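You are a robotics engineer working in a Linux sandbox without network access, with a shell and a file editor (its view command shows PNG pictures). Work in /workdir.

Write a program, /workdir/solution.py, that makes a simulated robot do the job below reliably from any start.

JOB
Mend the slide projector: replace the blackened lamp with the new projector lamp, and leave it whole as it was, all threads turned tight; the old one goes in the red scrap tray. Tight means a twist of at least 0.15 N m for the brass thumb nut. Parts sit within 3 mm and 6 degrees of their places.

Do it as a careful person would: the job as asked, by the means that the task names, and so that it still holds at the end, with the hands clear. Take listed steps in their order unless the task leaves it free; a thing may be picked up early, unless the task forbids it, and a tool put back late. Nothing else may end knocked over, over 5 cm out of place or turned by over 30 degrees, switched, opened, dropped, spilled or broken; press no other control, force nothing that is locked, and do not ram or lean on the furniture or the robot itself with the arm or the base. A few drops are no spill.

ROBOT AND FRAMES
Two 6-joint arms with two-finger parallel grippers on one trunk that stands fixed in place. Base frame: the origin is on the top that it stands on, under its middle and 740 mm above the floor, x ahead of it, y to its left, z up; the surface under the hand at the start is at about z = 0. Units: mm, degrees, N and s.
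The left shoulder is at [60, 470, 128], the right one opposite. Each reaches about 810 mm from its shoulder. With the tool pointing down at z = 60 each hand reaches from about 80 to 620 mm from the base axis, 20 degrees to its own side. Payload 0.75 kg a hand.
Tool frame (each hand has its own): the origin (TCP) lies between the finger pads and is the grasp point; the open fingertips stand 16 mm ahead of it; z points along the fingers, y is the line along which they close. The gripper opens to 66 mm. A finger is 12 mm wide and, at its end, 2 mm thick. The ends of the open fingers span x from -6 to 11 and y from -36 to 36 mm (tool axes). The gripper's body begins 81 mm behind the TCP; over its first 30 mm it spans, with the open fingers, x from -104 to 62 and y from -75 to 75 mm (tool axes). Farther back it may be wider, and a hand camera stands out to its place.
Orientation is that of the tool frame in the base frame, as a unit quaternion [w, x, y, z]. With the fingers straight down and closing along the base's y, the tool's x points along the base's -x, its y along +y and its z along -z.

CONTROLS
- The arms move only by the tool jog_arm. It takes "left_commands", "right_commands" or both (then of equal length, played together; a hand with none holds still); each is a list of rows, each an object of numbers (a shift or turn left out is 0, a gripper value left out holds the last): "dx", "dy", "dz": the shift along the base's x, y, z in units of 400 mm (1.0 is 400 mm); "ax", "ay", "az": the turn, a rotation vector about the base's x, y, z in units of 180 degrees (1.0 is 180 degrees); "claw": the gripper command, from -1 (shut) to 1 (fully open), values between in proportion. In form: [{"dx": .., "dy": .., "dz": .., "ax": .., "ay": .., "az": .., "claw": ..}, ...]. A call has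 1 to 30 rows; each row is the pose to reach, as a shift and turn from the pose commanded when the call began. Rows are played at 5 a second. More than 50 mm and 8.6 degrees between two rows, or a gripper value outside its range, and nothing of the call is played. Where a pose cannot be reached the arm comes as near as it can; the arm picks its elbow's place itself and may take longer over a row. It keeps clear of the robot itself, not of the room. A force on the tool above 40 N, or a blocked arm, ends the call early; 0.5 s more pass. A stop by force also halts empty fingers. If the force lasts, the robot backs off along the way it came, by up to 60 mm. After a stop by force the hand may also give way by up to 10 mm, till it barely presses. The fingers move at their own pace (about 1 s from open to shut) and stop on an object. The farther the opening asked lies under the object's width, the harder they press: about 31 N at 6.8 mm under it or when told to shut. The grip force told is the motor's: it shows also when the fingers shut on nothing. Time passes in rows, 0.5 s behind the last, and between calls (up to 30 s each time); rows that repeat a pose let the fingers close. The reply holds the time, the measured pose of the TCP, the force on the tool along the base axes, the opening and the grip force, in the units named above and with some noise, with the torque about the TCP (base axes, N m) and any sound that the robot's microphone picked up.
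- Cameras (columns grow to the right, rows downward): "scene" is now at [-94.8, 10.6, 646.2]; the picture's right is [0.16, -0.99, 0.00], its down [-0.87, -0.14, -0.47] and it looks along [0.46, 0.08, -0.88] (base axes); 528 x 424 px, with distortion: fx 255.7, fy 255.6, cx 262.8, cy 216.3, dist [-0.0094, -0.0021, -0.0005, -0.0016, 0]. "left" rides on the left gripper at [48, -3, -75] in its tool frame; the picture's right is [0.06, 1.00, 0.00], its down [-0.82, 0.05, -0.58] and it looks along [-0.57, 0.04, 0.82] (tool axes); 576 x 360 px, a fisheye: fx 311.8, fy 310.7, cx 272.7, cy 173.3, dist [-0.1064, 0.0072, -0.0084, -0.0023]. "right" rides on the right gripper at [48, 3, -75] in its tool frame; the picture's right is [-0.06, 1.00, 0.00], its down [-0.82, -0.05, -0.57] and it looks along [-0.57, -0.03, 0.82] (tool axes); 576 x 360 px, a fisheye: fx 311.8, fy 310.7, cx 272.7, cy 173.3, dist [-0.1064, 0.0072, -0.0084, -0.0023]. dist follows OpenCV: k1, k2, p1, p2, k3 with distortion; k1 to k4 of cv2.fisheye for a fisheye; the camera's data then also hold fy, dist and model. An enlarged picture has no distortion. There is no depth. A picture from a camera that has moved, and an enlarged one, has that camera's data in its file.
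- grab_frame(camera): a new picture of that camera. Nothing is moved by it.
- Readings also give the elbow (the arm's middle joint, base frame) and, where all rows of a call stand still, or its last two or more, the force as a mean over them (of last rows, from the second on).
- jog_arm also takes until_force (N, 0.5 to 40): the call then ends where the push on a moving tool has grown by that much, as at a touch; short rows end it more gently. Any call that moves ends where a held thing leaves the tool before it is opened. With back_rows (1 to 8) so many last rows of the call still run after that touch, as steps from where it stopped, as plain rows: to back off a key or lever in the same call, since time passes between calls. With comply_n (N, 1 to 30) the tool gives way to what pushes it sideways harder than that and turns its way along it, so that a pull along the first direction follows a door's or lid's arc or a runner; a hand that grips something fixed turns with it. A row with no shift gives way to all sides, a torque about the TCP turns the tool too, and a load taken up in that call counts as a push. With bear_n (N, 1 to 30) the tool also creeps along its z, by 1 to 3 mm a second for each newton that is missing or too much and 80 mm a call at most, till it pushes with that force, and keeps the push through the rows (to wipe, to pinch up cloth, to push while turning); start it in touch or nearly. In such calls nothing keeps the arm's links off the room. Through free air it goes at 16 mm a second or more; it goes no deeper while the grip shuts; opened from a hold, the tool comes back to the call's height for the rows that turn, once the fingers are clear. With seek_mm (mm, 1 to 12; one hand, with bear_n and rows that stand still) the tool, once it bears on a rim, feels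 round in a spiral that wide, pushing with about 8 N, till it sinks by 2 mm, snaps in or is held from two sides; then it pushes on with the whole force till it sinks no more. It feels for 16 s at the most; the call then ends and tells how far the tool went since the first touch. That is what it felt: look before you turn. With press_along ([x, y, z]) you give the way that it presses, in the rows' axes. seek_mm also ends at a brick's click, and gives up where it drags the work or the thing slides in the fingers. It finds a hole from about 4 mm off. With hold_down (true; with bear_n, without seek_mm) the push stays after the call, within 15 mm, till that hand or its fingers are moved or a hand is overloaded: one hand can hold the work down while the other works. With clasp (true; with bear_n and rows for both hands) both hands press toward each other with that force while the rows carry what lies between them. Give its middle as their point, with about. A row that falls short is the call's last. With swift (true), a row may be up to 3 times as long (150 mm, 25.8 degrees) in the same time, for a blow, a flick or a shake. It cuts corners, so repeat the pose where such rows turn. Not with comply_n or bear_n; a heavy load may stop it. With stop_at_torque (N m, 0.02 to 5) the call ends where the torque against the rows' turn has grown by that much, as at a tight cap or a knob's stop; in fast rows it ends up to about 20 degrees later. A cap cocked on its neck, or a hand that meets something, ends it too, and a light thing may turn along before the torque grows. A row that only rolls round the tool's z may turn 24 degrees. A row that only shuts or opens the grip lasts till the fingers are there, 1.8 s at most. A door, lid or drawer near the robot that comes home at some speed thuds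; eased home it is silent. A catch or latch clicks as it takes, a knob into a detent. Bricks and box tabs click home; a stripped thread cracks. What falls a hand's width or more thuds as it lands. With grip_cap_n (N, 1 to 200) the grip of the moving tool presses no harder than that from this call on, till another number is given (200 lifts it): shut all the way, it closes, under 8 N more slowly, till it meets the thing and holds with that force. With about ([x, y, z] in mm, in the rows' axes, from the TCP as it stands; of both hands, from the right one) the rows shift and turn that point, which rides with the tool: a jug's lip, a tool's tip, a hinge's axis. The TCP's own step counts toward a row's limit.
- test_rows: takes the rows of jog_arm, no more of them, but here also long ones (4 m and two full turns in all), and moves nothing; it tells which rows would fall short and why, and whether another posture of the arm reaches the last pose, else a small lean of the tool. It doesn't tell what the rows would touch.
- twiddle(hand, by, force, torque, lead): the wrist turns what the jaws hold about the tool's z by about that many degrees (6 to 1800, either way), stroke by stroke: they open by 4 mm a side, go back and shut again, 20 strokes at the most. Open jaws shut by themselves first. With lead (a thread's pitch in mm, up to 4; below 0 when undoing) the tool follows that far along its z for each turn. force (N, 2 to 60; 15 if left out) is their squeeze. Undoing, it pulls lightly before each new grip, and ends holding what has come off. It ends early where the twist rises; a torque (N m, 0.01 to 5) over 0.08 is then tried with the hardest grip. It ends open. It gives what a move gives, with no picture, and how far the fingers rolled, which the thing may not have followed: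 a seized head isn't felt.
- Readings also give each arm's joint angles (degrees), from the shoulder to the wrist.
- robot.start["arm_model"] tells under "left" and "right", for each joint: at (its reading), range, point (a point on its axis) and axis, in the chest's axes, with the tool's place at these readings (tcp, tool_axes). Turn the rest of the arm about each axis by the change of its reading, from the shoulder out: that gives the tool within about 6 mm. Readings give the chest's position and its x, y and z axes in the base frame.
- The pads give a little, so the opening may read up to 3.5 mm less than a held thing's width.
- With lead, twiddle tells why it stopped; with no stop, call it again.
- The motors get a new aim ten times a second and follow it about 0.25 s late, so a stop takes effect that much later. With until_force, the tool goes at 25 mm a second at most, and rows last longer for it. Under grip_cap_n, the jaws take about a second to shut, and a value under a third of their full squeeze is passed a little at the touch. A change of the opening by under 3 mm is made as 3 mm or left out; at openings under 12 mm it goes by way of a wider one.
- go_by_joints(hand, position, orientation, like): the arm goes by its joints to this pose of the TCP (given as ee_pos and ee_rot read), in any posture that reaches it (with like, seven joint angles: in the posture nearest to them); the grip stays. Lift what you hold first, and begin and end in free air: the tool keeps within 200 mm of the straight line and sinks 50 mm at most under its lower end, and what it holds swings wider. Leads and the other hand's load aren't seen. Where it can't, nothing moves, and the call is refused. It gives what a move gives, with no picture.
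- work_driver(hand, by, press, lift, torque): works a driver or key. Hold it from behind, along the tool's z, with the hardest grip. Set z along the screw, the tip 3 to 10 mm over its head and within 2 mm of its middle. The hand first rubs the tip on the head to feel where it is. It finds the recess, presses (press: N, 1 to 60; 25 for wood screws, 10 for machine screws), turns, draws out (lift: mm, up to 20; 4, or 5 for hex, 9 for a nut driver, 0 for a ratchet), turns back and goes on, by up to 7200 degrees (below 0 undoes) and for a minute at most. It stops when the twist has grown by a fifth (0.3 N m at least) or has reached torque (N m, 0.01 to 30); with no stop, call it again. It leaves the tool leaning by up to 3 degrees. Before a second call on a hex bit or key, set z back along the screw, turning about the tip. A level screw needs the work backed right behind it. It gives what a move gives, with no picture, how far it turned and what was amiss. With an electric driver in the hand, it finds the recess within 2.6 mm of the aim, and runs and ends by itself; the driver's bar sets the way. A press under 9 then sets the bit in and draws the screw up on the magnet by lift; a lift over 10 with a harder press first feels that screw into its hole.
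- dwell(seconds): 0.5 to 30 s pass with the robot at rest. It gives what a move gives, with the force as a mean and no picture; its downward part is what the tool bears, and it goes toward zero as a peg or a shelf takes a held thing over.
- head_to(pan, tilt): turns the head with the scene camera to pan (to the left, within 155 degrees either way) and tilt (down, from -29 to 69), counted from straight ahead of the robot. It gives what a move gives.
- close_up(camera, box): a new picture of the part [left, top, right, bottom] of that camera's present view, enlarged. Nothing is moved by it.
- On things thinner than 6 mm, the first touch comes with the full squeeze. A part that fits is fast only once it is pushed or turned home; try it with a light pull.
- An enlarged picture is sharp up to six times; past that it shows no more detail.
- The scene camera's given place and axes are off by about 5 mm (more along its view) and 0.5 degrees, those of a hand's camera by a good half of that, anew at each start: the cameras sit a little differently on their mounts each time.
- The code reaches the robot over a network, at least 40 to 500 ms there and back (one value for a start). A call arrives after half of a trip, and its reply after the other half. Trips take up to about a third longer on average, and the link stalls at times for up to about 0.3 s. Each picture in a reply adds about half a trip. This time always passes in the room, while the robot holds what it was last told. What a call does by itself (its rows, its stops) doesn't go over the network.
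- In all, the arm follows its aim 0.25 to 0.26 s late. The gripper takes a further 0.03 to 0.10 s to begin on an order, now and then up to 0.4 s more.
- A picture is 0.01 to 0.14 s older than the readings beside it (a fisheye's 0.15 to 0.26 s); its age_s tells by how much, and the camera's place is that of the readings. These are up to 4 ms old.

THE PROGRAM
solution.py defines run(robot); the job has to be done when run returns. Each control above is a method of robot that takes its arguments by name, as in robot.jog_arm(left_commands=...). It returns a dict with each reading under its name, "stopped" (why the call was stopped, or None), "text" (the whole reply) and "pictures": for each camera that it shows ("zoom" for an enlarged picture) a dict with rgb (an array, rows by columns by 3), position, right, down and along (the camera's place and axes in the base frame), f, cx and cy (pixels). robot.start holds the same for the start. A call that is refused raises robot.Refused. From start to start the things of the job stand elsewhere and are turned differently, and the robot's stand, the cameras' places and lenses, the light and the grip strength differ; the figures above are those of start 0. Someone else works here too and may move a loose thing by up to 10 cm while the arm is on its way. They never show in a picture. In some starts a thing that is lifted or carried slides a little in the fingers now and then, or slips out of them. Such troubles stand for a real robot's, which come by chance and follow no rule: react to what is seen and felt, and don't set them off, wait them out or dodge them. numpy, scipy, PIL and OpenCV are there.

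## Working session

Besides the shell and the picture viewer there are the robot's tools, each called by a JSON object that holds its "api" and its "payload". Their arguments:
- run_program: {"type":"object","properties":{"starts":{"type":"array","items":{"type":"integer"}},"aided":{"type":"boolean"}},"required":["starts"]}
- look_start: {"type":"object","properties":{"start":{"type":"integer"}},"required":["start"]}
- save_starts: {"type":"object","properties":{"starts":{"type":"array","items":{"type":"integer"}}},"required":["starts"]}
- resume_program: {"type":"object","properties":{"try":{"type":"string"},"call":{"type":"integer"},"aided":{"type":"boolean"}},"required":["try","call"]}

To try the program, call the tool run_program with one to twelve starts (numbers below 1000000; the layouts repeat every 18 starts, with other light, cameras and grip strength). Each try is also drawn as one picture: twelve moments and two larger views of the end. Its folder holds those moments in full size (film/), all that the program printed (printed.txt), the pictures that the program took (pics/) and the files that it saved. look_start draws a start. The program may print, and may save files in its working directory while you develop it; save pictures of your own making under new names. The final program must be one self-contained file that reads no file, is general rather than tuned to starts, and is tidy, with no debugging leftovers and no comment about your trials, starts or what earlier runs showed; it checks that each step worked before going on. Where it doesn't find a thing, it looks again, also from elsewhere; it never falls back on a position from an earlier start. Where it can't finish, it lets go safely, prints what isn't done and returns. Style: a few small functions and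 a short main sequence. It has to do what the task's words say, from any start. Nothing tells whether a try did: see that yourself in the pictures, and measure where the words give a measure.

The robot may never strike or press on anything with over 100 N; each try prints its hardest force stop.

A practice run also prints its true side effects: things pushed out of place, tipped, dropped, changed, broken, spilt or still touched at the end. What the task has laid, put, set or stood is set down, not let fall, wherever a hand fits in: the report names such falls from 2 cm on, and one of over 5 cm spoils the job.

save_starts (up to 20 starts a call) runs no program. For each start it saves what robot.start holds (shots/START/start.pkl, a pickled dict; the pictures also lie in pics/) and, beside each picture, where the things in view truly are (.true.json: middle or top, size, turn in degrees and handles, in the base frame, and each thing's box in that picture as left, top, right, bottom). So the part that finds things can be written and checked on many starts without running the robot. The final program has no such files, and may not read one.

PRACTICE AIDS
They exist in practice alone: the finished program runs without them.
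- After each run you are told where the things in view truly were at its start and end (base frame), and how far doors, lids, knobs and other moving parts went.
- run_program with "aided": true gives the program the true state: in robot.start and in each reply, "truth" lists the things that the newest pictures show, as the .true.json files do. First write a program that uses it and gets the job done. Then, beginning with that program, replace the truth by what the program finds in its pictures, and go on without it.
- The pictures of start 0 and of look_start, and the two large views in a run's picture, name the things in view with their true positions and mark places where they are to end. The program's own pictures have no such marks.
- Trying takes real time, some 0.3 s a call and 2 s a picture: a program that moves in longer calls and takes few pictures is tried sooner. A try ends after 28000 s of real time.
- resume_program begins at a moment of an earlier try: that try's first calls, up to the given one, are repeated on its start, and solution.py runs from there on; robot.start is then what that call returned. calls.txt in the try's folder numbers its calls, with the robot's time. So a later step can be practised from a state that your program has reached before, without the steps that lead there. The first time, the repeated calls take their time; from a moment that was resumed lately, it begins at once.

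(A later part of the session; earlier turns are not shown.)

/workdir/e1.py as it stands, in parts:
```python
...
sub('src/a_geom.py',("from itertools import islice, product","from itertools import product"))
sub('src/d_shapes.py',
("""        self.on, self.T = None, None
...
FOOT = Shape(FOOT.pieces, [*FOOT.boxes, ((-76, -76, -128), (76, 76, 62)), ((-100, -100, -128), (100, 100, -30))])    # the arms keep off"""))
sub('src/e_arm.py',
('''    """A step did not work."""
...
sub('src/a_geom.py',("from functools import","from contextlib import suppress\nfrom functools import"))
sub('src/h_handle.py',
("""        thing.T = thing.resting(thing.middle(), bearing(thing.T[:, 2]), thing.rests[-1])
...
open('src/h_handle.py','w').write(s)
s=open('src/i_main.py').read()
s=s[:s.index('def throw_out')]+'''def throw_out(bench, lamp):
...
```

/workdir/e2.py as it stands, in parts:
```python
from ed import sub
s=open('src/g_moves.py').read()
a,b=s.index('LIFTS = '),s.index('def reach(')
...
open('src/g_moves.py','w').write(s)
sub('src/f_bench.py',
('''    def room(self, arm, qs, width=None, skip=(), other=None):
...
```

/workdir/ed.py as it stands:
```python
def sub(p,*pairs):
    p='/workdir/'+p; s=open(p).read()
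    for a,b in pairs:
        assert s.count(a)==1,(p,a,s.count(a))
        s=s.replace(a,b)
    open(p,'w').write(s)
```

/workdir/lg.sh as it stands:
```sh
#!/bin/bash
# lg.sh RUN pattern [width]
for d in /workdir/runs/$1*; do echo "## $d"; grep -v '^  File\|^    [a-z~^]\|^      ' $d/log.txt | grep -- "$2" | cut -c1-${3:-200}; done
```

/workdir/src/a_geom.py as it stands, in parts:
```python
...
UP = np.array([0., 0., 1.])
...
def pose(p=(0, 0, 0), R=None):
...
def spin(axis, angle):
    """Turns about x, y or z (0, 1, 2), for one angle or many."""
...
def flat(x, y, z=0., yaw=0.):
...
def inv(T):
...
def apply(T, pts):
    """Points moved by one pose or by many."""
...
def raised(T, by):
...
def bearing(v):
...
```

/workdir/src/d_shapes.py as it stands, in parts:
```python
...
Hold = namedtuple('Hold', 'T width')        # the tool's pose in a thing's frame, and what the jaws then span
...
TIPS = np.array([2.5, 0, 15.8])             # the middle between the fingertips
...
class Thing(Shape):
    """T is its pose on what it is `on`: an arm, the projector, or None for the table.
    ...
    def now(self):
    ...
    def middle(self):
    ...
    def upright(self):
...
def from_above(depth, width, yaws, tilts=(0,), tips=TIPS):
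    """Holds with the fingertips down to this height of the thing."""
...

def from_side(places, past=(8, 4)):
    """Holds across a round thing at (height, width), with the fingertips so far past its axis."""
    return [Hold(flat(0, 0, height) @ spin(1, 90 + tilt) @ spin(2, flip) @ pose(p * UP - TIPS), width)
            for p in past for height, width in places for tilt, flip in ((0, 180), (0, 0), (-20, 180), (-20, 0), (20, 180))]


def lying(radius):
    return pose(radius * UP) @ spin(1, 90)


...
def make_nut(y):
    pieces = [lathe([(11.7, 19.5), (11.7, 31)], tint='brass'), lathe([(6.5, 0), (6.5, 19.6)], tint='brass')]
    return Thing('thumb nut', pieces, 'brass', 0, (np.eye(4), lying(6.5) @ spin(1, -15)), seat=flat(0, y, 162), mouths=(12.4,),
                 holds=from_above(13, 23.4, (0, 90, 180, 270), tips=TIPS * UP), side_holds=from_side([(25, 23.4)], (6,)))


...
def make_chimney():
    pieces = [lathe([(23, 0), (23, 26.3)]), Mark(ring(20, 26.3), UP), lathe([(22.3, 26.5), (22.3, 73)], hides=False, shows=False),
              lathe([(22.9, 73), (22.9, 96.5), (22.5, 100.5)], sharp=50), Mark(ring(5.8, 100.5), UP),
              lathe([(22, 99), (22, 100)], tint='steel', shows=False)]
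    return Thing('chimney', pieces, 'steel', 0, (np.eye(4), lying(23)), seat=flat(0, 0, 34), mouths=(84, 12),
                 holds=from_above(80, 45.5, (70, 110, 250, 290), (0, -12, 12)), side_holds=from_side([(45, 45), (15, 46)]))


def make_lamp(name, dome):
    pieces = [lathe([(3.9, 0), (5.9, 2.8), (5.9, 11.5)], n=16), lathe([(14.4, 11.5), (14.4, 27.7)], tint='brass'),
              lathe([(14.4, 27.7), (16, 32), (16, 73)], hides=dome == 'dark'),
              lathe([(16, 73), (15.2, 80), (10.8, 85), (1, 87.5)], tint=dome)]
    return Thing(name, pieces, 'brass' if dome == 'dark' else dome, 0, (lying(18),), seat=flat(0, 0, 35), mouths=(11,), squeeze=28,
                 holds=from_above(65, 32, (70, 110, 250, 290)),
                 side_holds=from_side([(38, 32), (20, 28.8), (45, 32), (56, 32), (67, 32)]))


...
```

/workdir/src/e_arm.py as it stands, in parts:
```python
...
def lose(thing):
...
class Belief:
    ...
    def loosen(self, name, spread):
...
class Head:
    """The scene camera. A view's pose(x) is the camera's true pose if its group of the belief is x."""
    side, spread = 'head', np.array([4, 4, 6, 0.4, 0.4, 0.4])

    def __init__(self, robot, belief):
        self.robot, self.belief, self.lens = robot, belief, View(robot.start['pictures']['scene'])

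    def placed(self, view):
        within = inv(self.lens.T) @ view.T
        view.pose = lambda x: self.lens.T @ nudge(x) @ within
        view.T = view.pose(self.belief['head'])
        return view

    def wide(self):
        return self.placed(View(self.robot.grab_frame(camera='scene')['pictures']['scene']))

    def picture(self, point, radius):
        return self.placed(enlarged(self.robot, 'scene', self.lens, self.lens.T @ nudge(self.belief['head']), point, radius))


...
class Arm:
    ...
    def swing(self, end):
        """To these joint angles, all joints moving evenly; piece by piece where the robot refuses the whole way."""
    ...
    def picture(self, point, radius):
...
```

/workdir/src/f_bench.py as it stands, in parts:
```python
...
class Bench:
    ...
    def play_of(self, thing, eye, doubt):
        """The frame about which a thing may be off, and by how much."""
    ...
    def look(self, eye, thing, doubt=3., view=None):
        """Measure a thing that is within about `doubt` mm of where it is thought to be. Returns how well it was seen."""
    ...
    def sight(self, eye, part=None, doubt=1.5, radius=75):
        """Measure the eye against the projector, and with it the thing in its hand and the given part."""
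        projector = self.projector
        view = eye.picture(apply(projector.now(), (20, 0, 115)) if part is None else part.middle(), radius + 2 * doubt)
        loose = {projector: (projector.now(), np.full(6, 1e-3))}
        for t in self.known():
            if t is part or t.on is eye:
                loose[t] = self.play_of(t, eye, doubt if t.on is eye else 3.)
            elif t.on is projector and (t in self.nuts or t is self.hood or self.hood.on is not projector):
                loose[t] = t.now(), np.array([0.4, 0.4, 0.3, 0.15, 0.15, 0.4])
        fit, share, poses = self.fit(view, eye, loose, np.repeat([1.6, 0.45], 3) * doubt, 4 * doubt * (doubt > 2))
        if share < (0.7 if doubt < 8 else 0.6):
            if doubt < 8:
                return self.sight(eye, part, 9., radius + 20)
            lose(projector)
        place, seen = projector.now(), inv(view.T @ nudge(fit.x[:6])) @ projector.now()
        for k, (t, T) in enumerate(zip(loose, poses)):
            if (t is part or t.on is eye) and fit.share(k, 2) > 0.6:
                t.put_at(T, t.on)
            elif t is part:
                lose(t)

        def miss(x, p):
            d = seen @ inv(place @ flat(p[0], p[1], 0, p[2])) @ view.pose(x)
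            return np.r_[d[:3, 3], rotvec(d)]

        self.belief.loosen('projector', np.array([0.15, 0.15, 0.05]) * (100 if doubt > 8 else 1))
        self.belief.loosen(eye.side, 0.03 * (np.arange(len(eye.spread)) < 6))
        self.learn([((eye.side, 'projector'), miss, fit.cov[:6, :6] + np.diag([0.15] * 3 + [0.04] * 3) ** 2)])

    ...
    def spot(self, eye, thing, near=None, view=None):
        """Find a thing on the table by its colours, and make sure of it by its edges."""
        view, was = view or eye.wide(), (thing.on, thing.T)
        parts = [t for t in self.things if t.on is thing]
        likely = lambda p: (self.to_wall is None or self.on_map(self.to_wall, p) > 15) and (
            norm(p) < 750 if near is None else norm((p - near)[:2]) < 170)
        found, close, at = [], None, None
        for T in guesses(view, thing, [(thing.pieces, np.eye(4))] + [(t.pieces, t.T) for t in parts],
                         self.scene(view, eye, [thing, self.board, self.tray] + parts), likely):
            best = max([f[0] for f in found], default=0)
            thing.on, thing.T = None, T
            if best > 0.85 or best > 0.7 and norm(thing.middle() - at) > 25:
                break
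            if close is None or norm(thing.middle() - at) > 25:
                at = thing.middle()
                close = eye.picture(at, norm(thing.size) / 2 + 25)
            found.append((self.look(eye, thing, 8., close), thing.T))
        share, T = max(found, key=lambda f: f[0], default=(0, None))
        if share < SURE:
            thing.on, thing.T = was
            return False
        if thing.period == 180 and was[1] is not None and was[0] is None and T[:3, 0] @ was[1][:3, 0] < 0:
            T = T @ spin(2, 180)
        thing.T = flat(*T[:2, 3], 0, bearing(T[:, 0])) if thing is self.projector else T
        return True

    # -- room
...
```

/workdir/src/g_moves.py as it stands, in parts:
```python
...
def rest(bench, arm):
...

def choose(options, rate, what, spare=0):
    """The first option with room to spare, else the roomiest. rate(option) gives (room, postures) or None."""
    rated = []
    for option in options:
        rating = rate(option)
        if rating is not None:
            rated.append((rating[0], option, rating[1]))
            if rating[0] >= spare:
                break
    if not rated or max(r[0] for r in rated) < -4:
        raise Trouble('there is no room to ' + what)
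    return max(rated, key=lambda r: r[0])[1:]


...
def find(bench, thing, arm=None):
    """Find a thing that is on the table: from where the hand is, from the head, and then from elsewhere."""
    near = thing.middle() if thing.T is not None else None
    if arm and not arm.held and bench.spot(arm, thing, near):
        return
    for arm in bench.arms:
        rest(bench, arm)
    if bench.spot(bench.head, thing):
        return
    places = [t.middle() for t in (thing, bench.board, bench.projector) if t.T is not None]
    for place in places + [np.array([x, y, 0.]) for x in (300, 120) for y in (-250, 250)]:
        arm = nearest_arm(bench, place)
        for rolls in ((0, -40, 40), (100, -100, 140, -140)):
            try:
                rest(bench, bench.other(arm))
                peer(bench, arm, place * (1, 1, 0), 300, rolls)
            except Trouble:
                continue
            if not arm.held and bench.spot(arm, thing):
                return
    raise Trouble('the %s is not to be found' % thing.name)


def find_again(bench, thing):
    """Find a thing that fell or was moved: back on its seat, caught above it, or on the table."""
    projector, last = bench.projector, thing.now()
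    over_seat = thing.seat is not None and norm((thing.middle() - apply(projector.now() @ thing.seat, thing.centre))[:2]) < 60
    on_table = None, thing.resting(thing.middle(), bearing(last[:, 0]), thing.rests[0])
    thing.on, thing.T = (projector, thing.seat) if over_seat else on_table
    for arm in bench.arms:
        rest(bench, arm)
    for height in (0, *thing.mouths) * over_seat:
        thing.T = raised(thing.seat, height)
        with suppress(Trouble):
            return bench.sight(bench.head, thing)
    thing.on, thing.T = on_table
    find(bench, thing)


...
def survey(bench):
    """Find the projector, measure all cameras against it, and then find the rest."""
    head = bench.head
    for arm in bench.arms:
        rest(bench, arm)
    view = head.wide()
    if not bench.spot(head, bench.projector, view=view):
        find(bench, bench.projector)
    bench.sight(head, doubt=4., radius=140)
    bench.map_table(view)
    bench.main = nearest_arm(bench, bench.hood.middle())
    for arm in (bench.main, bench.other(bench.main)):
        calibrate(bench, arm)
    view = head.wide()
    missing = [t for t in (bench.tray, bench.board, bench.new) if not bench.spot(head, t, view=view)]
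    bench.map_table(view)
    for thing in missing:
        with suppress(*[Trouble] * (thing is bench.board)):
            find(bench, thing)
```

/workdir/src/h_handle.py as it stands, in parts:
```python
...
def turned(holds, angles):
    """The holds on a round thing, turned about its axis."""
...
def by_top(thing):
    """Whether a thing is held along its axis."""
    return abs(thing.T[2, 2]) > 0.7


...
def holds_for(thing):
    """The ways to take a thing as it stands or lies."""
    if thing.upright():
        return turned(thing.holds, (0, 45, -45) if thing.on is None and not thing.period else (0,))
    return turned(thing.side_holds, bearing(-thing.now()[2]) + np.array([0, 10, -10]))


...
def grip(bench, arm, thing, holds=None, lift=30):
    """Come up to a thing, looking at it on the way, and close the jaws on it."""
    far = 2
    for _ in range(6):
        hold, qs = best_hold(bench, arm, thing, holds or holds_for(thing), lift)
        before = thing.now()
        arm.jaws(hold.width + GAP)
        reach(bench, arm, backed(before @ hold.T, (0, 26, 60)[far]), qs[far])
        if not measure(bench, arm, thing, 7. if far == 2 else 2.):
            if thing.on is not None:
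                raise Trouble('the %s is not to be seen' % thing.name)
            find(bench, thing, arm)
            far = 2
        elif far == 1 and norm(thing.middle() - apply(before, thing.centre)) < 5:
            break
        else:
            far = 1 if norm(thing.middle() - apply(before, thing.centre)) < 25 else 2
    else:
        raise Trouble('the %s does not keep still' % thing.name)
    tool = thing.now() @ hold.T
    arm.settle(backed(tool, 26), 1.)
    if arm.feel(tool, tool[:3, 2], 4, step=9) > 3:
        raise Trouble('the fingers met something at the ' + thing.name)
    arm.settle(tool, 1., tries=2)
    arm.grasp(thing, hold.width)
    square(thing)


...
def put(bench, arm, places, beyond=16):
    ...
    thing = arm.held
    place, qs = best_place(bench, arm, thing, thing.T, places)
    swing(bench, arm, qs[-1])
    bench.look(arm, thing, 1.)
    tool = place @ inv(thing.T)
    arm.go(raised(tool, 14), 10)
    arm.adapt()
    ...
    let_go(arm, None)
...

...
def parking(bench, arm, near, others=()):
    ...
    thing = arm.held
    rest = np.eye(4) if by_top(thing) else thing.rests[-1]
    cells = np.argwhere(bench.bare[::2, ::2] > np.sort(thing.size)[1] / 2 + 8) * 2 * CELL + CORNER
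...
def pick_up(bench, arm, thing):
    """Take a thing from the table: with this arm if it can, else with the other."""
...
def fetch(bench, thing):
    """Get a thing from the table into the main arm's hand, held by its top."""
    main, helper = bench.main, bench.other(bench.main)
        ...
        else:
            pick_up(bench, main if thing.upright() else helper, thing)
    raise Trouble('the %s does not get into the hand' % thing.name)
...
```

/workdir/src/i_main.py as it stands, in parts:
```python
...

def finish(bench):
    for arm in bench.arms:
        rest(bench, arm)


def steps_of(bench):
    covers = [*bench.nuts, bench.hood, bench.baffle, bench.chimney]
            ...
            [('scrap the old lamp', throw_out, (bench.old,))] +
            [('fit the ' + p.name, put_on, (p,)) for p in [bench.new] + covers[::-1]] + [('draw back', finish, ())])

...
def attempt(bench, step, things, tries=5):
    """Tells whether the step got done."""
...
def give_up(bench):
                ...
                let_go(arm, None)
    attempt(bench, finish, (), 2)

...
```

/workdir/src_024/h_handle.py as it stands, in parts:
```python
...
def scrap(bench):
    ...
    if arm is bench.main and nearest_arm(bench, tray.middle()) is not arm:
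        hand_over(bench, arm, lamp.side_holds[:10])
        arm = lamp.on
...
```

```bash
cd /workdir && cp -r src src_029 && cat > /tmp/e.py <<'EOF'
from ed import sub
sub('src/f_bench.py',
("""        projector = self.projector
        view = eye.picture(apply(projector.now(), (20, 0, 115)) if part is None else part.middle(), radius + 2 * doubt)
""","""        projector, shown = self.projector, self.hood if self.hood.on is eye else part
        view = eye.picture(shown.middle() if shown else apply(projector.now(), (20, 0, 115)),
                           radius + 2 * doubt + 25 * (self.hood.on is eye))
"""),
("""            if doubt < 8:
                return self.sight(eye, part, 9., radius + 20)
            lose(projector)
""","""            if doubt > 8:
                lose(projector)
            if eye.held:
                self.look(eye, eye.held, 7.)
            return self.sight(eye, part, 9., radius + 20)
"""),
("loose[t] = self.play_of(t, eye, doubt if t.on is eye else 3.)","loose[t] = self.play_of(t, eye, 1.5 if t.on is eye else 3.)"),
("""        thing.T = flat(*T[:2, 3], 0, bearing(T[:, 0])) if thing is self.projector else T
""","""        thing.T = flat(*T[:2, 3], 0, bearing(T[:, 0])) if thing is self.projector else T
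        self.belief.loosen('projector', np.array([4, 4, 1.5]) * (thing is self.projector))
"""))
sub('src/e_arm.py',("side, spread = 'head', np.array([4, 4, 6, 0.4, 0.4, 0.4])","side, held, spread = 'head', None, np.array([4, 4, 6, 0.4, 0.4, 0.4])"))
sub('src/g_moves.py',
("""    if arm and not arm.held and bench.spot(arm, thing, near):
        return
    for arm in bench.arms:
        rest(bench, arm)
    if bench.spot(bench.head, thing):
        return
""","""    if arm and not arm.held and bench.spot(arm, thing, near):
        return
    for arms in [[arm for arm in bench.arms if not arm.held], bench.arms][:1 + any(arm.held for arm in bench.arms)]:
        for arm in arms:
            rest(bench, arm)
        if bench.spot(bench.head, thing):
            return
"""),
("""    for arm in bench.arms:
        rest(bench, arm)
    for height in (0, *thing.mouths) * over_seat:
        thing.T = raised(thing.seat, height)
""","""    for height in (0, *thing.mouths) * over_seat:
        finish(bench)
        thing.T = raised(thing.seat, height)
"""))
sub('src/h_handle.py',
("""    swing(bench, arm, qs[-1])
    for mouth in part.mouths:""","""    swing(bench, arm, qs[-1])
    bench.look(arm, part, 1.)
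    for mouth in part.mouths:"""),
("""    \"\"\"Whether a thing is held along its axis.\"\"\"
    return abs(thing.T[2, 2]) > 0.7""","""    \"\"\"Whether a thing is held along its axis.\"\"\"
    return thing.T[2, 2] < -0.8"""),
("""    return turned(thing.side_holds, bearing(-thing.now()[2]) + np.array([0, 10, -10]))
""","""    up = thing.now()[2]
    return turned(thing.side_holds, bearing(-up) + np.array([0, 10, -10]) if up[2] > -0.8 else range(0, 360, 30))
"""),
("rest = np.eye(4) if by_top(thing) else thing.rests[-1]","rest = np.eye(4) if thing.T[2, 2] < -0.5 else thing.rests[-1]"),
("""    for _ in range(6):
        if thing.on is main and by_top(thing):
            return
        if thing.on is helper and not by_top(thing) and apply(inv(thing.T), TIPS)[2] < 0.56 * thing.size[2]:
""","""    for _ in range(10):
        if thing.on is main and by_top(thing):
            return
        if thing.on is helper and thing is bench.new and apply(inv(thing.T), TIPS)[2] < 49:
"""),
("pick_up(bench, main if thing.upright() else helper, thing)","pick_up(bench, helper if thing is bench.new else main, thing)"),
('''"""Get a thing from the table into the main arm's hand, held by its top."""''','''"""Get a thing from the table into the main arm's hand, held by its top. The lamp is passed on; others are stood up first."""'''))
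sub('src/d_shapes.py',
("""def from_side(places, past=(8, 4)):
    \"\"\"Holds across a round thing at (height, width), with the fingertips so far past its axis.\"\"\"
    return [Hold(flat(0, 0, height) @ spin(1, 90 + tilt) @ spin(2, flip) @ pose(p * UP - TIPS), width)
            for p in past for height, width in places for tilt, flip in ((0, 180), (0, 0), (-20, 180), (-20, 0), (20, 180))]


def lying(radius):
    return pose(radius * UP) @ spin(1, 90)
""","""def from_side(places, past, tilts):
    \"\"\"Holds across a round thing at (height, width), the fingertips so far past its axis, the tool tilted toward its top.\"\"\"
    return [Hold(flat(0, 0, height) @ spin(1, 90 + tilt) @ spin(2, flip) @ pose(p * UP - TIPS), width)
            for p in past for height, width in places for tilt in tilts for flip in (180, 0)]


def tipped(angle, height):
    return pose(height * UP) @ spin(1, angle)
"""),
("""    return Thing('thumb nut', pieces, 'brass', 0, (np.eye(4), lying(6.5) @ spin(1, -15)), seat=flat(0, y, 162), mouths=(12.4,),
                 holds=from_above(13, 23.4, (0, 90, 180, 270), tips=TIPS * UP), side_holds=from_side([(25, 23.4)], (6,)))
""","""    return Thing('thumb nut', pieces, 'brass', 0, (np.eye(4), tipped(180, 31), tipped(90, 11.7), tipped(75, 6.5)),
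                 seat=flat(0, y, 162), mouths=(12.4,), holds=from_above(13, 23.4, (0, 90, 180, 270), tips=TIPS * UP),
                 side_holds=from_side([(25, 23.4)], (6,), (45, 38)) + from_side([(10, 13)], (4,), (-45, -38)))
"""),
("""    return Thing('chimney', pieces, 'steel', 0, (np.eye(4), lying(23)), seat=flat(0, 0, 34), mouths=(84, 12),
                 holds=from_above(80, 45.5, (70, 110, 250, 290), (0, -12, 12)), side_holds=from_side([(45, 45), (15, 46)]))
""","""    return Thing('chimney', pieces, 'steel', 0, (np.eye(4), tipped(180, 100.5), tipped(90, 23)),
                 seat=flat(0, 0, 34), mouths=(84, 12), holds=from_above(80, 45.5, (70, 110, 250, 290), (0, -12, 12)),
                 side_holds=from_side([(66, 45)], (8,), (45, 38)) + from_side([(36, 45)], (8,), (-45, -38)))
"""),
("0, (lying(18),), seat","0, (tipped(90, 18),), seat"),
("side_holds=from_side([(38, 32), (20, 28.8), (45, 32), (56, 32), (67, 32)]))","side_holds=from_side([(38, 32), (20, 28.8), (45, 32), (56, 32), (67, 32)], (8, 4), (0, -20, 20)))"))
sub('src/h_handle.py',("lamp.side_holds[:10]","lamp.side_holds[:12]"))
EOF
python3 /tmp/e.py; grep -n "lying(" src/*.py; python3 mk.py raw=1 tries=4 from=029_start42:9
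```

```text
resume /workdir/runs/029_start42 call 452Traceback (most recent call last):
  File "/tmp/e.py", line 103, in <module>
    sub('src/h_handle.py',("lamp.side_holds[:10]","lamp.side_holds[:12]"))
    ~~~^^^^^^^^^^^^^^^^^^^^^^^^^^^^^^^^^^^^^^^^^^^^^^^^^^^^^^^^^^^^^^^^^^^
  File "/workdir/ed.py", line 4, in sub
    assert s.count(a)==1,(p,a,s.count(a))
           ^^^^^^^^^^^^^
AssertionError: ('/workdir/src/h_handle.py', 'lamp.side_holds[:10]', 0)
```

```bash
cd /workdir && cat > /tmp/e.py <<'EOF'
from ed import sub
sub('src/i_main.py',("lamp.side_holds[:10]","lamp.side_holds[:12]"),
("""def finish(bench):
    for arm in bench.arms:
        rest(bench, arm)


""",""),("('draw back', finish, ())","('draw back', draw_back, ())"),("attempt(bench, finish, (), 2)","attempt(bench, draw_back, (), 2)"))
sub('src/g_moves.py',("        finish(bench)\n","        draw_back(bench)\n"),
("""def choose(options""","""def draw_back(bench):
    for arm in bench.arms:
        rest(bench, arm)


def choose(options"""),
("""    head = bench.head
    for arm in bench.arms:
        rest(bench, arm)
""","""    head = bench.head
    draw_back(bench)
"""))
EOF
python3 /tmp/e.py; python3 mk.py raw=1 tries=4 from=029_start42:9
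```

```text
resume /workdir/runs/029_start42 call 452
```

{"api": "resume_program", "payload": {"try": "029_start42", "call": 452, "aided": true}}

```text
start 42: the program ran to its end; ended at 1000 s after 191 calls; force stops 0; side effects: none; picture: runs/030_start42/film.png
truly, at the start (base frame, mm): slide projector middle [221.0, -26.0, 87.0], turned -120.0 degrees; lamp hood middle [254.0, 31.0, 107.0], turned -120.0 degrees; new projector lamp middle [275.0, -318.0, 24.0], turned 139.0 degrees; brass thumb nut middle [222.0, 50.0, 178.0], turned -120.0 degrees; brass thumb nut middle [287.0, 12.0, 178.0], turned -120.0 degrees; scrap top [203.0, 387.0, 4.0], turned -119.0 degrees; spare lamp parts board middle [243.0, -279.0, 11.0], turned -103.0 degrees; red scrap tray middle [203.0, 387.0, 15.0], turned -119.0 degrees
truly, at the end (base frame, mm): slide projector middle [221.0, -26.0, 87.0], turned -120.0 degrees; lamp hood middle [255.0, 30.0, 106.0], turned -120.0 degrees; new projector lamp middle [254.0, 31.0, 80.0], turned -61.0 degrees; brass thumb nut middle [222.0, 50.0, 178.0], turned -82.0 degrees; brass thumb nut middle [287.0, 12.0, 178.0], turned -123.0 degrees; blackened lamp middle [199.0, 393.0, 20.0], turned -19.0 degrees; scrap top [203.0, 387.0, 4.0], turned -119.0 degrees; red scrap tray middle [203.0, 387.0, 15.0], turned -119.0 degrees; projector leaflet middle [540.0, 409.0, 133.0], turned -90.0 degrees; spare lamp parts board middle [243.0, -279.0, 11.0], turned -103.0 degrees
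truly, parts that move: toaster browning dial turns from 0 (shut) to 250 (open) degrees: 100 at the start, 100 to 100 on the way, 100 at the end; toaster cancel button slides from 0 (shut) to 2 (open) mm: -0 at the start, -0 to -0 on the way, -0 at the end
Done.
```

```bash
cd /workdir && awk '/STEP 10/,/STEP 11/' runs/030_start42/log.txt | cut -c1-170 | tail -n +18; ./lg.sh 030 'TIGHTEN\|MISFIT\|PRINT\|REFUSED\|END' 130;  ./lg.sh 029 'TIGHTEN\|MISFIT\|PRINT\|END' 100 | cut -c1-90 | head -70
```

```text
  FIT2 l look<lift_out<pick 0.93 n384 0.1s  | hood 0.97 [ 0.1 -1.2 -0.8 -0.  -0.1 -0. ]
   -> hood [338.3 279.9 101.3] axis [ 0.   -0.01  1.  ] yaw -88 inhand [  0.5   0.2 131.3] [ 0.37 -0.   -0.93] err [-2.3 -1.9  0.7] tilt [0]
672.1 l swing<swing<lower_in B[292.9 297.6 245.6] ln[ -0.5 -21.7] j6 -71 lag F[-0.7, -0.2, -6.6] Mz0.01 w23.5/32.6  
674.4 l swing<swing<lower_in P[ -2.   -1.3 332.1] ln[21.2 -0.1] j6 -54 lag F[-4.6, 9.2, -11.2] Mz-0.1 w23.8/33.3  
  FIT3 l look<lower_in<seat 0.53 n380 0.1s  | hood 0.65 [ 3.3  0.2  5.1  0.8  0.5 -0.3]
  FIT4 l look<look<lower_in 0.95 n320 0.1s  | hood 0.98 [ 3.8 -0.   9.   0.1  0.8 -0.2]
   -> hood [255.3  32.6 248.2] axis [-0.01 -0.02  1.  ] yaw -120 inhand [  0.5   0.2 141.1] [ 0.38  0.   -0.92] err [-2.3 -1.6 -0.2] tilt [1]
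   -> hood [255.3  32.6 248.2] axis [-0.01 -0.02  1.  ] yaw -120 inhand [  0.5   0.2 141.1] [ 0.38  0.   -0.92] err [-2.3 -1.6 -0.2] tilt [1]
676.8 l go<lower_in<seat P[ -2.2   0.8 302. ] ln[21.6 -0. ] j6 -58 lag[-2.   6.1 22.5 -0.2] F[6.3, -10.4, 1.0] Mz-0.01 w23.5/33.1  
  FIT5 l sight<lower_in<seat 0.93 n377 0.1s cam [-0.2 -0.   0.   0.  -0.  -0.1] | hood 0.96 [ 0.  0. -0.  0. -0.  0.]
678.3 l go<settle<lower_in P[ -2.7   1.4 299.5] ln[21.7  0. ] j6 -58 lag[-2.8  6.4 22.8 -0.3] F[6.3, -10.3, 1.5] Mz0.06 w23.5/33.0  
679.3 l go<settle<lower_in P[ -3.4  -0.1 299.9] ln[22.   0.3] j6 -59 lag[-2.3  5.6 22.8  0.1] F[5.9, -9.6, 1.9] Mz0.06 w23.5/33.2  
680.2 l go<settle<lower_in P[ -4.2  -0.1 300.8] ln[22.1 -0.1] j6 -59 lag[ 0.8 -0.5 14.5  0.5] F[-5.4, 8.0, -10.8] Mz-0.02 w23.5/33.9  
681.2 l go<settle<lower_in P[ -3.2   3.1 301.8] ln[22.2  0.4] j6 -58 lag[-3.9 -0.6 13.5 -0.3] F[-0.6, 1.9, -4.4] Mz-0.07 w23.5/32.5  
682.2 l go<settle<lower_in P[ -3.5   0.8 300.6] ln[22.2  0.3] j6 -58 lag[-6.7  4.  22.1 -0.8] F[6.1, -9.9, 1.4] Mz0.09 w23.5/33.3  
683.1 l go<feel<lower_in P[ -3.1   0.7 297.3] ln[22.2 -0. ] j6 -59 lag[-6.4  3.8 22.5 -0.7] F[7.6, -10.4, 1.5] Mz0.03 w23.5/32.6  
684.1 l go<feel<lower_in P[ -2.8   0.9 295.3] ln[22.1  0.1] j6 -59 lag[-6.3  4.  21.5 -0.7] F[6.9, -10.6, 1.7] Mz0.04 w23.5/33.0  
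685.1 l go<feel<lower_in P[ -2.8   0.4 292. ] ln[22.2 -0. ] j6 -59 lag[-5.7  3.6 21.9 -0.6] F[6.7, -9.7, 0.7] Mz0.02 w23.5/33.4  
688.6 l go<lower_in<seat P[ -3.8   1.1 212.1] ln[21.7  0.3] j6 -65 lag[-4.7 -0.3 22.  -0.5] F[5.4, -8.7, -1.6] Mz0.07 w23.5/33.1  
  FIT6 l sight<lower_in<seat 0.95 n386 0.1s cam [ 0.1  0.5 -0.  -0.2  0.  -0. ] | hood 0.97 [ 0. -0.  0. -0.  0.  0.]
690.1 l go<settle<lower_in P[ -3.9   0.4 209.6] ln[22.1  0.2] j6 -65 lag[-0.2  1.  21.4  0.2] F[5.3, -8.2, -1.4] Mz0.05 w23.5/32.9  
691.0 l go<settle<lower_in P[ -3.3   0.1 207.4] ln[22.  -0.1] j6 -65 lag[-2.7 -3.2  9.4  0.2] F[0.1, 2.4, -3.1] Mz-0.03 w23.5/33.1  
692.0 l go<settle<lower_in P[ -2.    0.2 209.5] ln[21.9  0.2] j6 -65 lag[-1.8 -2.6 29.1 -0.2] F[-0.3, -0.3, -7.3] Mz0.01 w23.5/33.0  
693.0 l go<settle<lower_in P[ -2.5  -0.7 208.7] ln[22.1  0.1] j6 -65 lag[ 1.   1.7 22.4  0.1] F[4.6, -8.1, -1.9] Mz0.02 w23.5/33.0  
693.9 l go<settle<lower_in P[ -3.3   0.1 208.9] ln[21.9  0. ] j6 -65 lag[ 3.3 -3.  14.4 -0.1] F[-4.6, 6.8, -6.7] Mz0.08 w23.5/32.9  
695.5 l go<feel<lower_in P[ -3.6   0.4 205. ] ln[21.8 -0. ] j6 -65 lag[ 1.7 -0.9  9.6  0.2] F[0.1, -0.9, -1.0] Mz0.07 w23.5/32.6  
697.0 l go<feel<lower_in P[ -4.5   1.1 204.3] ln[21.9  0.2] j6 -66 lag[-0.8  0.8 21.1  0.2] F[5.7, -7.6, -1.0] Mz0.01 w23.5/32.7  
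698.2 l go<feel<lower_in P[ -3.4   0.4 200.9] ln[21.9  0.2] j6 -66 lag[-4.2 -0.8 21.3 -0.3] F[5.6, -7.4, -2.6] Mz-0.04 w23.5/33.0  
699.1 l go<feel<lower_in P[ -3.4   0.  199.9] ln[22.   0.2] j6 -66 lag[-3.7 -1.  21.8 -0.3] F[6.6, -7.6, -1.1] Mz-0.1 w23.5/32.7  
700.7 l go<seat<put_on P[ -2.9  -0.6 194.3] ln[22.  0.] j6 -66 lag[-1.3 -2.9  9.8 -0.3] F[0.9, -2.1, -1.8] Mz0.03 w23.5/32.6  
702.0 l go<feel<seat P[ -4.    0.9 191.5] ln[22.1 -0.1] j6 -66 lag[ 1.3 -1.2  8.8  0.2] F[0.3, -1.2, 1.2] Mz0.03 w23.8/32.3  
703.8 l go<feel<seat P[ -3.8  -0.3 191.5] ln[22.1  0.4] j6 -66 lag[-2.9 -1.5 20.  -0.7] F[5.1, -6.7, -0.2] Mz0.02 w23.5/32.7  
706.0 l go<feel<seat P[ -3.5   0.3 191.2] ln[22.2  0.6] j6 -66 lag[-2.2 -2.9  3.8 -0.7] F[0.9, 1.3, 3.2] Mz-0.01 w23.8/32.9  
707.0 l go<seat<put_on P[ -3.2   0.9 191.3] ln[22.3  0.7] j6 -67 lag[-2.2 -2.1  7.7 -0.5] F[2.1, -1.7, 6.0] Mz-0.03 w23.8/32.7  
709.0 l jaws<let_go<seat P[ -3.1   1.1 190.8] ln[22.3  0.7] j6 -67 lag[-2.2 -2.   7.6 -0.5] F[-0.3, -0.1, -0.8] Mz0.01 w37.8/0.0  
710.8 l go<let_go<seat P[-19.3   0.9 229.6] ln[22.4  0.8] j6 -66 lag[ 1.6  0.9 20.3  0.6] F[-0.4, -1.0, -3.7] Mz-0.04 w37.8/0.0  
  FIT7 l sight<misfit<misfit 0.88 n599 0.1s cam [-0.3  0.2 -0.1  0.   0.   0.1] | hood 0.91 [ 0.1  0.8  0.4  0.8 -0.  -0.1]
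MISFIT hood [1.5 0.5] [-0.8   1.72  0.38  0.23  0.39 -0.02] err [-3.1 -1.6 -0. ] tilt [0]
CHECKPOINT 10 calls 500 True
===== STEP 11 put_on ['thumb nut'] t 710.8 cpu 2
## /workdir/runs/030_start42
MISFIT hood [1.5 0.5] [-0.8   1.72  0.38  0.23  0.39 -0.02] err [-3.1 -1.6 -0. ] tilt [0]
TIGHTEN 0.247
MISFIT thumb nut [0.4 0.4] [-0.02 -0.2   0.33 -0.14 -0.4  -0.09] err [-2.8 -0.9  0.2] tilt [0, 0]
TIGHTEN 0.22
MISFIT thumb nut [1.  0.4] [-0.02 -0.56  0.9  -0.38  0.05  0.16] err [-2.  -1.3 -0.4] tilt [0, 0]
PRINT Done. 
END t 999.9 cpu 6
## /workdir/runs/029_start29
MISFIT new lamp [0.9 0.5] [ 0.02  0.05  2.68  0.48 -0.11 -0.13] err [-1.8  1.  -2.4] tilt 
MISFIT chimney [1.2 0.4] [ 0.4  -0.05  1.07  0.41 -0.04  0.77] err [-2.1  0.6 -1.3] tilt [
MISFIT heat baffle [1.  0.2] [ 0.17  0.94 -0.08 -0.16  0.    0.16] err [-2.6  0.5 -0.4] ti
MISFIT hood [0.9 0.1] [ 0.69 -0.68  0.17 -0.08  0.02 -0.12] err [-2.6  0.1  0.2] tilt [0]
TIGHTEN 0.24
MISFIT thumb nut [0.5 0.3] [-0.27  0.01  0.4  -0.22  0.14  0.04] err [-2.1  0.2  0.1] tilt
TIGHTEN 0.244
MISFIT thumb nut [0.5 0.6] [-0.23  0.09 -0.41 -0.6  -0.14 -0.03] err [-2.3  0.2  0.9] tilt
PRINT Done. 
END t 901.0 cpu 24
## /workdir/runs/029_start30
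MISFIT new lamp [0.7 0.4] [ 0.05  0.1   2.16  0.37 -0.11  0.01] err [ 3.6  0.9 -1.9] tilt 
MISFIT chimney [1.6 0.4] [ 0.96  1.4   0.73  0.39 -0.06 -0.68] err [ 3.8  1.1 -1. ] tilt [
MISFIT heat baffle [1.1 0.6] [ 0.93  0.42 -0.27  0.    0.57  0.11] err [ 4.   0.9 -0.2] ti
MISFIT hood [1.5 0.3] [ 1.11  0.69 -0.26  0.16  0.19  0.03] err [4.1 1.5 0.6] tilt [0]
TIGHTEN 0.302
MISFIT thumb nut [0.6 0.3] [ 0.37 -0.23  0.48  0.01 -0.31  0.06] err [3.4 0.3 0. ] tilt [0
TIGHTEN 0.303
MISFIT thumb nut [0.6 0.5] [ 0.16 -0.36  0.57 -0.31 -0.45  0.14] err [ 3.9  0.7 -0.1] tilt
PRINT Done. 
END t 1182.2 cpu 22
## /workdir/runs/029_start31
MISFIT new lamp [0.9 0.4] [-0.02 -0.03  2.68  0.34 -0.09 -0.01] err [-0.3  3.6 -2.4] tilt 
MISFIT chimney [1.4 0.5] [ 0.77  0.52  1.21  0.49 -0.11 -0.32] err [ 0.1  2.9 -1.5] tilt [
MISFIT heat baffle [0.4 0.3] [ 0.35  0.19 -0.08 -0.24  0.02  0.14] err [ 0.4  3.  -0.4] ti
MISFIT hood [1.  0.2] [ 0.74  0.17 -0.07  0.02  0.21 -0.03] err [-0.3  2.8  0.4] tilt [0]
TIGHTEN 0.261
MISFIT thumb nut [0.4 0.4] [-0.07  0.34 -0.25  0.3   0.3   0.02] err [-0.7  3.   0.8] tilt
TIGHTEN 0.279
MISFIT thumb nut [0.3 0.4] [-0.32 -0.06 -0.13 -0.35  0.13 -0.05] err [0.1 3.4 0.6] tilt [0
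PRINT Done. 
END t 1120.7 cpu 25
## /workdir/runs/029_start32
MISFIT new lamp [0.8 0.4] [-0.07 -0.    2.53  0.35 -0.06 -0.13] err [ 6.2 -0.8 -2.3] tilt 
MISFIT chimney [1.3 0.4] [-0.12 -0.15  1.18  0.43 -0.11  0.32] err [ 6.3 -1.6 -1.4] tilt [
MISFIT heat baffle [0.8 0.3] [-0.5  -0.48 -0.45 -0.06  0.16  0.2 ] err [ 5.5 -1.6 -0. ] ti
MISFIT hood [1.6 0.3] [ 0.9  -0.98 -0.03 -0.01  0.29 -0.09] err [ 5.8 -1.   0.4] tilt [0]
TIGHTEN 0.272
MISFIT thumb nut [0.4 0.6] [-0.26 -0.19  0.34 -0.26  0.58  0.05] err [ 5.5 -0.9  0.2] tilt
TIGHTEN 0.186
MISFIT thumb nut [0.7 0.6] [-0.29  0.16  0.63  0.48  0.27  0.24] err [ 5.9 -1.9 -0.1] tilt
PRINT Done. 
END t 1141.0 cpu 22
## /workdir/runs/029_start33
MISFIT new lamp [0.7 0.3] [-0.08  0.04  2.25  0.3  -0.01  0.24] err [ 5.9 -2.  -2. ] tilt 
MISFIT chimney [1.3 0.5] [ 0.01  1.2   1.04  0.45 -0.13  0.98] err [ 5.1 -1.6 -1.3] tilt [
MISFIT heat baffle [0.6 0.5] [-0.6  -0.05 -0.33 -0.12  0.3   0.4 ] err [ 5.7 -1.4 -0.2] ti
MISFIT hood [0.8 0.4] [0.27 0.29 0.03 0.05 0.35 0.09] err [ 4.9 -2.2  0.3] tilt [0]
TIGHTEN 0.248
MISFIT thumb nut [0.1 0.3] [-0.03 -0.01  0.07  0.09 -0.27  0.08] err [ 5.6 -1.7  0.4] tilt
TIGHTEN 0.254
MISFIT thumb nut [0.5 0.6] [ 0.2  -0.28  0.5  -0.38 -0.4  -0.05] err [ 5.6 -1.7  0. ] tilt
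PRINT Done. 
END t 1071.3 cpu 26
## /workdir/runs/029_start42
PRINT Trouble: the hood is not where it should be lose<rows<go<lift_out<pick<take_off
MISFIT new lamp [0.7 0.5] [ 0.07  0.27  2.43  0.5  -0.16 -0.27] err [-2.7 -1.3 -2.2] tilt 
MISFIT chimney [1.5 0.4] [ 0.85  1.33  0.9   0.4  -0.05 -1.05] err [-2.2 -1.  -1.1] tilt [
MISFIT heat baffle [0.9 0.2] [-0.82  0.24 -0.37 -0.1   0.13  0.15] err [-2.3 -0.7 -0.1] ti
PRINT Trouble: the projector is not where it should be lose<sight<sight<lower_in<seat<put_
PRINT Trouble: the hood is not where it should be lose<by_joints<swing<swing<lower_in<seat
PRINT Trouble: the hood is not to be found find<find_again<recover
PRINT Trouble: the hood is not to be found find<find_again<recover
PRINT Not done: fit the hood, fit the thumb nut, fit the thumb nut, draw back 
END t 883.1 cpu 70
```

```bash
cd /workdir && awk '/STEP 3/,/STEP 4/' runs/029_start42/log.txt | cut -c1-190 | head -48; grep -n -B12 'TIGHTEN 0.186' runs/029_start32/log.txt | cut -c1-150
```

```text
===== STEP 3 take_off ['hood'] t 262.3 cpu 8
263.8 l jaws<grip<pick B[140.9 117.9  70.7] ln[ 0.  -0.6] j6 160 lag[ 2.4 -5.5 12.9  0.3] F[-1.1, -0.2, -3.7] Mz-0.02 w36.8/0.0  
265.1 l swing<swing<reach B[136.3 140.5 152.9] ln[ 0.2 -1.1] j6 159 lag F[0.4, -0.1, -2.7] Mz0.01 w36.8/0.0  
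268.9 l swing<swing<reach P[-26.4   0.6 239.3] ln[21.4  0.2] j6 -65 lag F[-5.3, 5.6, -2.9] Mz0.09 w36.8/0.0  
  FIT24 l sight<measure<grip 0.83 n623 0.1s cam [-0.1 -0.5  0.2  0.3  0.4 -0.2] | hood 0.89 [ 0.4  0.1  0.2 -0.5  0.  -0.1]
270.4 l jaws<grip<pick P[-26.9   1.  239. ] ln[21.2  0.4] j6 -65 lag[ 2.4 -1.2  8.8  0.1] F[-4.3, 3.8, -1.8] Mz0.07 w36.8/0.0  
271.7 l go<reach<grip P[-15.1   0.3 206.9] ln[21.9  0.1] j6 -67 lag[-3.2 -2.   3.6 -0.5] F[0.0, -1.1, 2.4] Mz0.05 w36.8/0.1  
  FIT25 l sight<measure<grip 0.90 n502 0.1s cam [ 0.1  0.1  0.1 -0.  -0.2  0.3] | hood 0.95 [-0.2 -0.2  0.1  0.6 -0.3 -0.1]
273.2 l go<settle<grip P[-12.8  -0.5 206.9] ln[21.4  0.2] j6 -66 lag[-0.1 -3.8  9.9  0. ] F[-3.4, 7.0, -2.6] Mz-0.03 w36.8/0.0  
274.3 l go<feel<grip P[-10.4  -0.4 197.6] ln[21.1  0.4] j6 -66 lag[-2.1 -2.2  4.1 -0.5] F[1.8, 0.5, 2.8] Mz0.03 w36.8/0.0  
275.5 l go<feel<grip P[ -6.7   0.4 189.8] ln[21.1  0.1] j6 -66 lag[-3.  -1.8  3.8 -0.4] F[0.6, -1.2, 2.2] Mz0.01 w36.8/0.0  
276.4 l go<feel<grip P[ -3.4   0.1 182. ] ln[20.9  0. ] j6 -66 lag[-2.5 -1.7  4.6 -0.5] F[0.6, -0.7, 2.2] Mz0.03 w36.8/0.0  
277.6 l jaws<grasp<grip P[ -3.1  -0.2 181.5] ln[21.1 -0. ] j6 -66 lag[-2.1 -1.5  5.1 -0.5] F[1.7, -1.0, 5.5] Mz-0.04 w23.8/32.9  
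278.6 l jaws<grasp<grip P[ -3.1  -0.2 181.5] ln[21.1 -0. ] j6 -66 lag[-2.1 -1.5  5.1 -0.5] F[1.3, -0.6, 6.0] Mz-0.02 w23.5/32.5  
281.6 l go<lift_out<pick P[ -3.3  -0.2 190.4] ln[21.1  0. ] j6 -66 lag[-0.9 -2.9 28.8  0.3] F[0.3, -1.3, -8.1] Mz-0.02 w23.5/32.9  
284.6 l go<lift_out<pick P[ -2.4  -1.1 268.5] ln[21.6  0.5] j6 -61 lag[-1.6  1.  18.9  0. ] F[0.3, 0.2, 1.0] Mz-0.03 w0.0/25.9 stopped in row 9 (left hand): the held thing left the tool; the
PRINT Trouble: the hood is not where it should be lose<rows<go<lift_out<pick<take_off
286.0 l jaws<recover<<module> P[ -2.1  -0.6 268.5] ln[21.6  0.6] j6 -61 lag[-1.8  1.5 18.9 -0.1] F[0.8, -3.3, 1.9] Mz-0.06 w30.0/0.0  
287.3 l go<recover<<module> P[-15.6   0.  291.3] ln[21.  -0.2] j6 -60 lag[ 0.8  0.4 18.7  0.2] F[-4.6, 5.8, -5.3] Mz-0.01 w30.0/0.1  
289.4 l swing<swing<rest B[282.9 470.5 345.8] ln[ 6.4 -0.3] j6 0 lag F[4.3, -0.5, 4.1] Mz-0.05 w30.0/0.1  
  FIT26 h sight<find_again<recover 0.85 n641 0.1s cam [-0.6 -1.1 -0.7 -0.1  0.   0. ] | hood 0.96 [-1.   1.3  0.5  0.  -0.   0.8]
291.8 l jaws<grip<pick B[283.4 471.2 345.4] ln[ 6.4 -0.1] j6 0 lag[-3.   0.6  2.8  0.6] F[0.2, 0.6, -0.5] Mz-0.03 w38.0/0.1  
293.9 l swing<swing<reach P[-25.5  -2.1 238.6] ln[21.4  0.1] j6 -65 lag F[-3.9, 6.2, -2.7] Mz0.03 w38.0/0.1  
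  FIT27 l sight<measure<grip 0.89 n628 0.1s cam [-0.2 -0.3  0.3 -0.   0.  -0.1] | hood 0.94 [ 0.5 -0.3 -0.4  0.1 -0.2 -0.2]
295.3 l jaws<grip<pick P[-25.2  -1.9 238.6] ln[21.4  0.2] j6 -65 lag[ 0.3 -2.9  9.6 -0.2] F[-3.7, 6.0, -2.2] Mz0.04 w38.0/0.0  
296.7 l go<reach<grip P[-15.   -0.9 206.3] ln[21.4  0.6] j6 -66 lag[-2.2 -2.3  4.3 -0.4] F[0.1, -1.0, 2.0] Mz0.04 w38.0/0.2  
  FIT28 l sight<measure<grip 0.94 n499 0.1s cam [ 0.5 -0.5  0.4 -0.1 -0.1  0.2] | hood 0.97 [-0.1 -0.2 -0.3 -0.1  0.1 -0. ]
298.1 l go<settle<grip P[-14.7  -1.2 205.8] ln[21.3  0.1] j6 -66 lag[-0.8 -4.5 10.6  0.2] F[-3.5, 6.3, -3.2] Mz-0.05 w38.0/0.0  
299.1 l go<settle<grip P[-13.9   0.1 207.8] ln[21.5  0.6] j6 -65 lag[-2.4 -2.4 20.8 -0.2] F[1.4, 0.1, -3.1] Mz-0.02 w38.0/0.0  
300.0 l go<settle<grip P[-14.4  -1.5 207.8] ln[21.5  0.1] j6 -66 lag[-4.2  0.1 13.9 -0.6] F[4.9, -6.8, 1.3] Mz0.04 w38.0/0.1  
301.4 l go<feel<grip P[-10.8  -1.  199.5] ln[21.4  0.1] j6 -66 lag[-2.6 -1.5  3.2  0.1] F[1.2, -1.0, 2.5] Mz-0.05 w38.0/0.1  
302.4 l go<feel<grip P[ -7.4  -1.  191.2] ln[21.5  0.4] j6 -66 lag[-2.5 -1.6  3.2 -0.6] F[1.0, -0.5, 3.1] Mz0.06 w38.0/0.0  
303.3 l go<feel<grip P[ -4.1  -0.9 182.2] ln[21.4  0.4] j6 -66 lag[-2.6 -1.7  3.9 -0.4] F[0.7, 0.0, 2.2] Mz0.06 w38.0/0.0  
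304.3 l go<feel<grip P[ -3.8  -0.9 181.7] ln[21.3  0. ] j6 -66 lag[-0.9 -4.5 10.7  0.1] F[-3.6, 6.0, -2.5] Mz-0.06 w38.0/0.2  
305.6 l jaws<grasp<grip P[ -3.1  -0.2 181.6] ln[21.3  0.4] j6 -66 lag[-1.1 -3.6 10.8  0. ] F[-1.3, 2.9, -0.4] Mz-0.08 w23.5/32.9  
306.6 l jaws<grasp<grip P[ -3.1  -0.2 181.6] ln[21.3  0.4] j6 -66 lag[-1.1 -3.6 10.8  0. ] F[-2.2, 3.3, 0.8] Mz-0.13 w23.5/32.2  
309.1 l go<lift_out<pick P[ -2.8   0.  189.3] ln[21.3  0.4] j6 -65 lag[-0.9 -2.7 28.8  0.3] F[0.2, -1.1, -7.8] Mz-0.09 w23.5/33.3  
313.3 l go<lift_out<pick P[ -2.6   0.  334.1] ln[21.4  0.5] j6 -54 lag[-3.   1.  13.7  0.2] F[-5.5, 9.8, -11.5] Mz-0.03 w23.5/33.0  
  FIT29 l look<lift_out<pick 0.93 n384 0.1s  | hood 0.96 [ 0.3  0.6 -0.6 -0.   0.1 -0.2]
   -> hood [257.1  31.4 259.6] axis [-0. -0.  1.] yaw -120 inhand [  1.2   0.4 131.8] [ 0.37  0.   -0.93] err [-2.1 -0.4 -0.6] tilt [0]
315.1 l swing<swing<put B[217.1 112.7 418.8] ln[ -8.9 -17.3] j6 -54 lag F[-0.2, 0.4, -6.8] Mz0.0 w23.5/32.8  
317.6 l swing<swing<put B[339.7 283.6 191.3] ln[  0.7 -21.4] j6 -72 lag F[6.2, -2.9, -2.1] Mz0.01 w23.5/33.2  
  FIT30 l look<put<park 0.93 n384 0.0s  | hood 0.96 [ 0.1  0.   0.1 -0.  -0.   0.1]
   -> hood [340.6 280.6 116.9] axis [-0.01  0.    1.  ] yaw -88 inhand [  1.3   0.3 131.9] [ 0.37  0.   -0.93] err [-2.6 -0.6  0.1] tilt [0]
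319.6 l go<put<park B[340.2 284.  161.5] ln[  1.  -21.3] j6 -74 lag[ 2.  -2.1  4.6  0.2] F[-1.1, 0.5, 0.1] Mz-0.02 w23.5/33.1  
320.7 l go<feel<put B[340.3 282.6 158.3] ln[  0.8 -21.4] j6 -74 lag[ 0.3 -3.9  5.1 -0.2] F[-0.2, 0.5, -1.2] Mz0.0 w23.5/32.8  
321.9 l go<feel<put B[339.8 282.4 156.1] ln[  0.6 -21.5] j6 -74 lag[ 0.9 -3.7  4.7 -0. ] F[-0.4, 0.4, -1.3] Mz-0.02 w23.5/32.9  
323.0 l go<feel<put B[339.9 282.4 153.1] ln[  0.4 -21.4] j6 -74 lag[ 0.9 -3.3  5.   0.1] F[0.6, 0.9, -1.3] Mz-0.04 w23.5/33.7  
744-1116.7 l twist<tighten<tighten P[ -2.7 -40.8 189.8] ln[-0.2 -0.4] j6 121 lag[ 5.7 -1.2  8.9 -1.4] F[-1.9, -0.1, -0.1] Mz0.24 w22.3/28.5  
745-1118.4 l twist<tighten<tighten P[ -3.6 -41.1 189.8] ln[-0.2 -0.5] j6 117 lag[ 6.6 -0.8  8.9 -1.5] F[-2.2, -1.3, -0.2] Mz0.31 w22.3/28.5  
746-1120.2 l twist<tighten<tighten P[ -4.5 -41.  190.1] ln[-0.2 -0.4] j6 111 lag[ 7.6 -0.9  8.6 -1.1] F[-2.2, 0.9, 0.7] Mz0.19 w21.8/28.5  
747-1121.9 l twist<tighten<tighten P[ -5.9 -41.2 190. ] ln[-0.3 -0.3] j6 106 lag[ 9.  -0.6  8.7 -0.7] F[-3.1, 2.0, 0.1] Mz0.26 w21.2/29.1  
748-1123.7 l twist<tighten<tighten P[ -7.1 -40.9 189.9] ln[-0.4 -0.2] j6 101 lag[10.2 -0.9  8.8 -0.7] F[-2.6, -2.5, 3.5] Mz0.22 w20.6/29.3  
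749-1125.4 l twist<tighten<tighten P[ -8.1 -40.6 189.8] ln[-0.8 -0.2] j6 96 lag[11.2 -1.1  8.9 -0.6] F[-4.2, -2.2, 3.8] Mz0.23 w20.1/28.9  
750-1127.2 l twist<tighten<tighten P[ -9.2 -40.  189.8] ln[-0.8 -0.1] j6 91 lag[12.3 -1.7  8.9 -0.4] F[-4.4, 0.3, 2.9] Mz0.18 w19.4/28.4  
751-1129.0 l twist<tighten<tighten P[-10.2 -39.5 190. ] ln[-0.9  0.1] j6 86 lag[13.3 -2.2  8.7 -0.8] F[-5.4, 3.8, 1.9] Mz0.23 w18.7/28.7  
752-1130.7 l twist<tighten<tighten P[-11.9 -39.4 190.5] ln[-1. -0.] j6 81 lag[15.1 -2.2  8.2 -0.2] F[-6.1, 3.5, 5.4] Mz0.2 w17.3/28.9  
753-1132.5 l twist<tighten<tighten P[-12.9 -39.3 190.6] ln[-1.2 -0.1] j6 76 lag[16.1 -2.3  8.1  0.3] F[-5.7, 1.7, 6.0] Mz0.11 w16.0/28.8  
754-1134.2 l twist<tighten<tighten P[-13.9 -39.  190.8] ln[-1.3 -0. ] j6 71 lag[17.1 -2.5  7.9  0. ] F[-6.2, 3.2, 6.6] Mz0.23 w14.8/29.7  
755-1135.6 l jaws<tighten<tighten P[ -0.6 -39.5 190.5] ln[-0.2 -0.6] j6 71 lag[ 3.7 -2.5  8.2 -0.9] F[-0.9, 0.8, 0.1] Mz0.07 w32.8/0.1  
756:TIGHTEN 0.186
```

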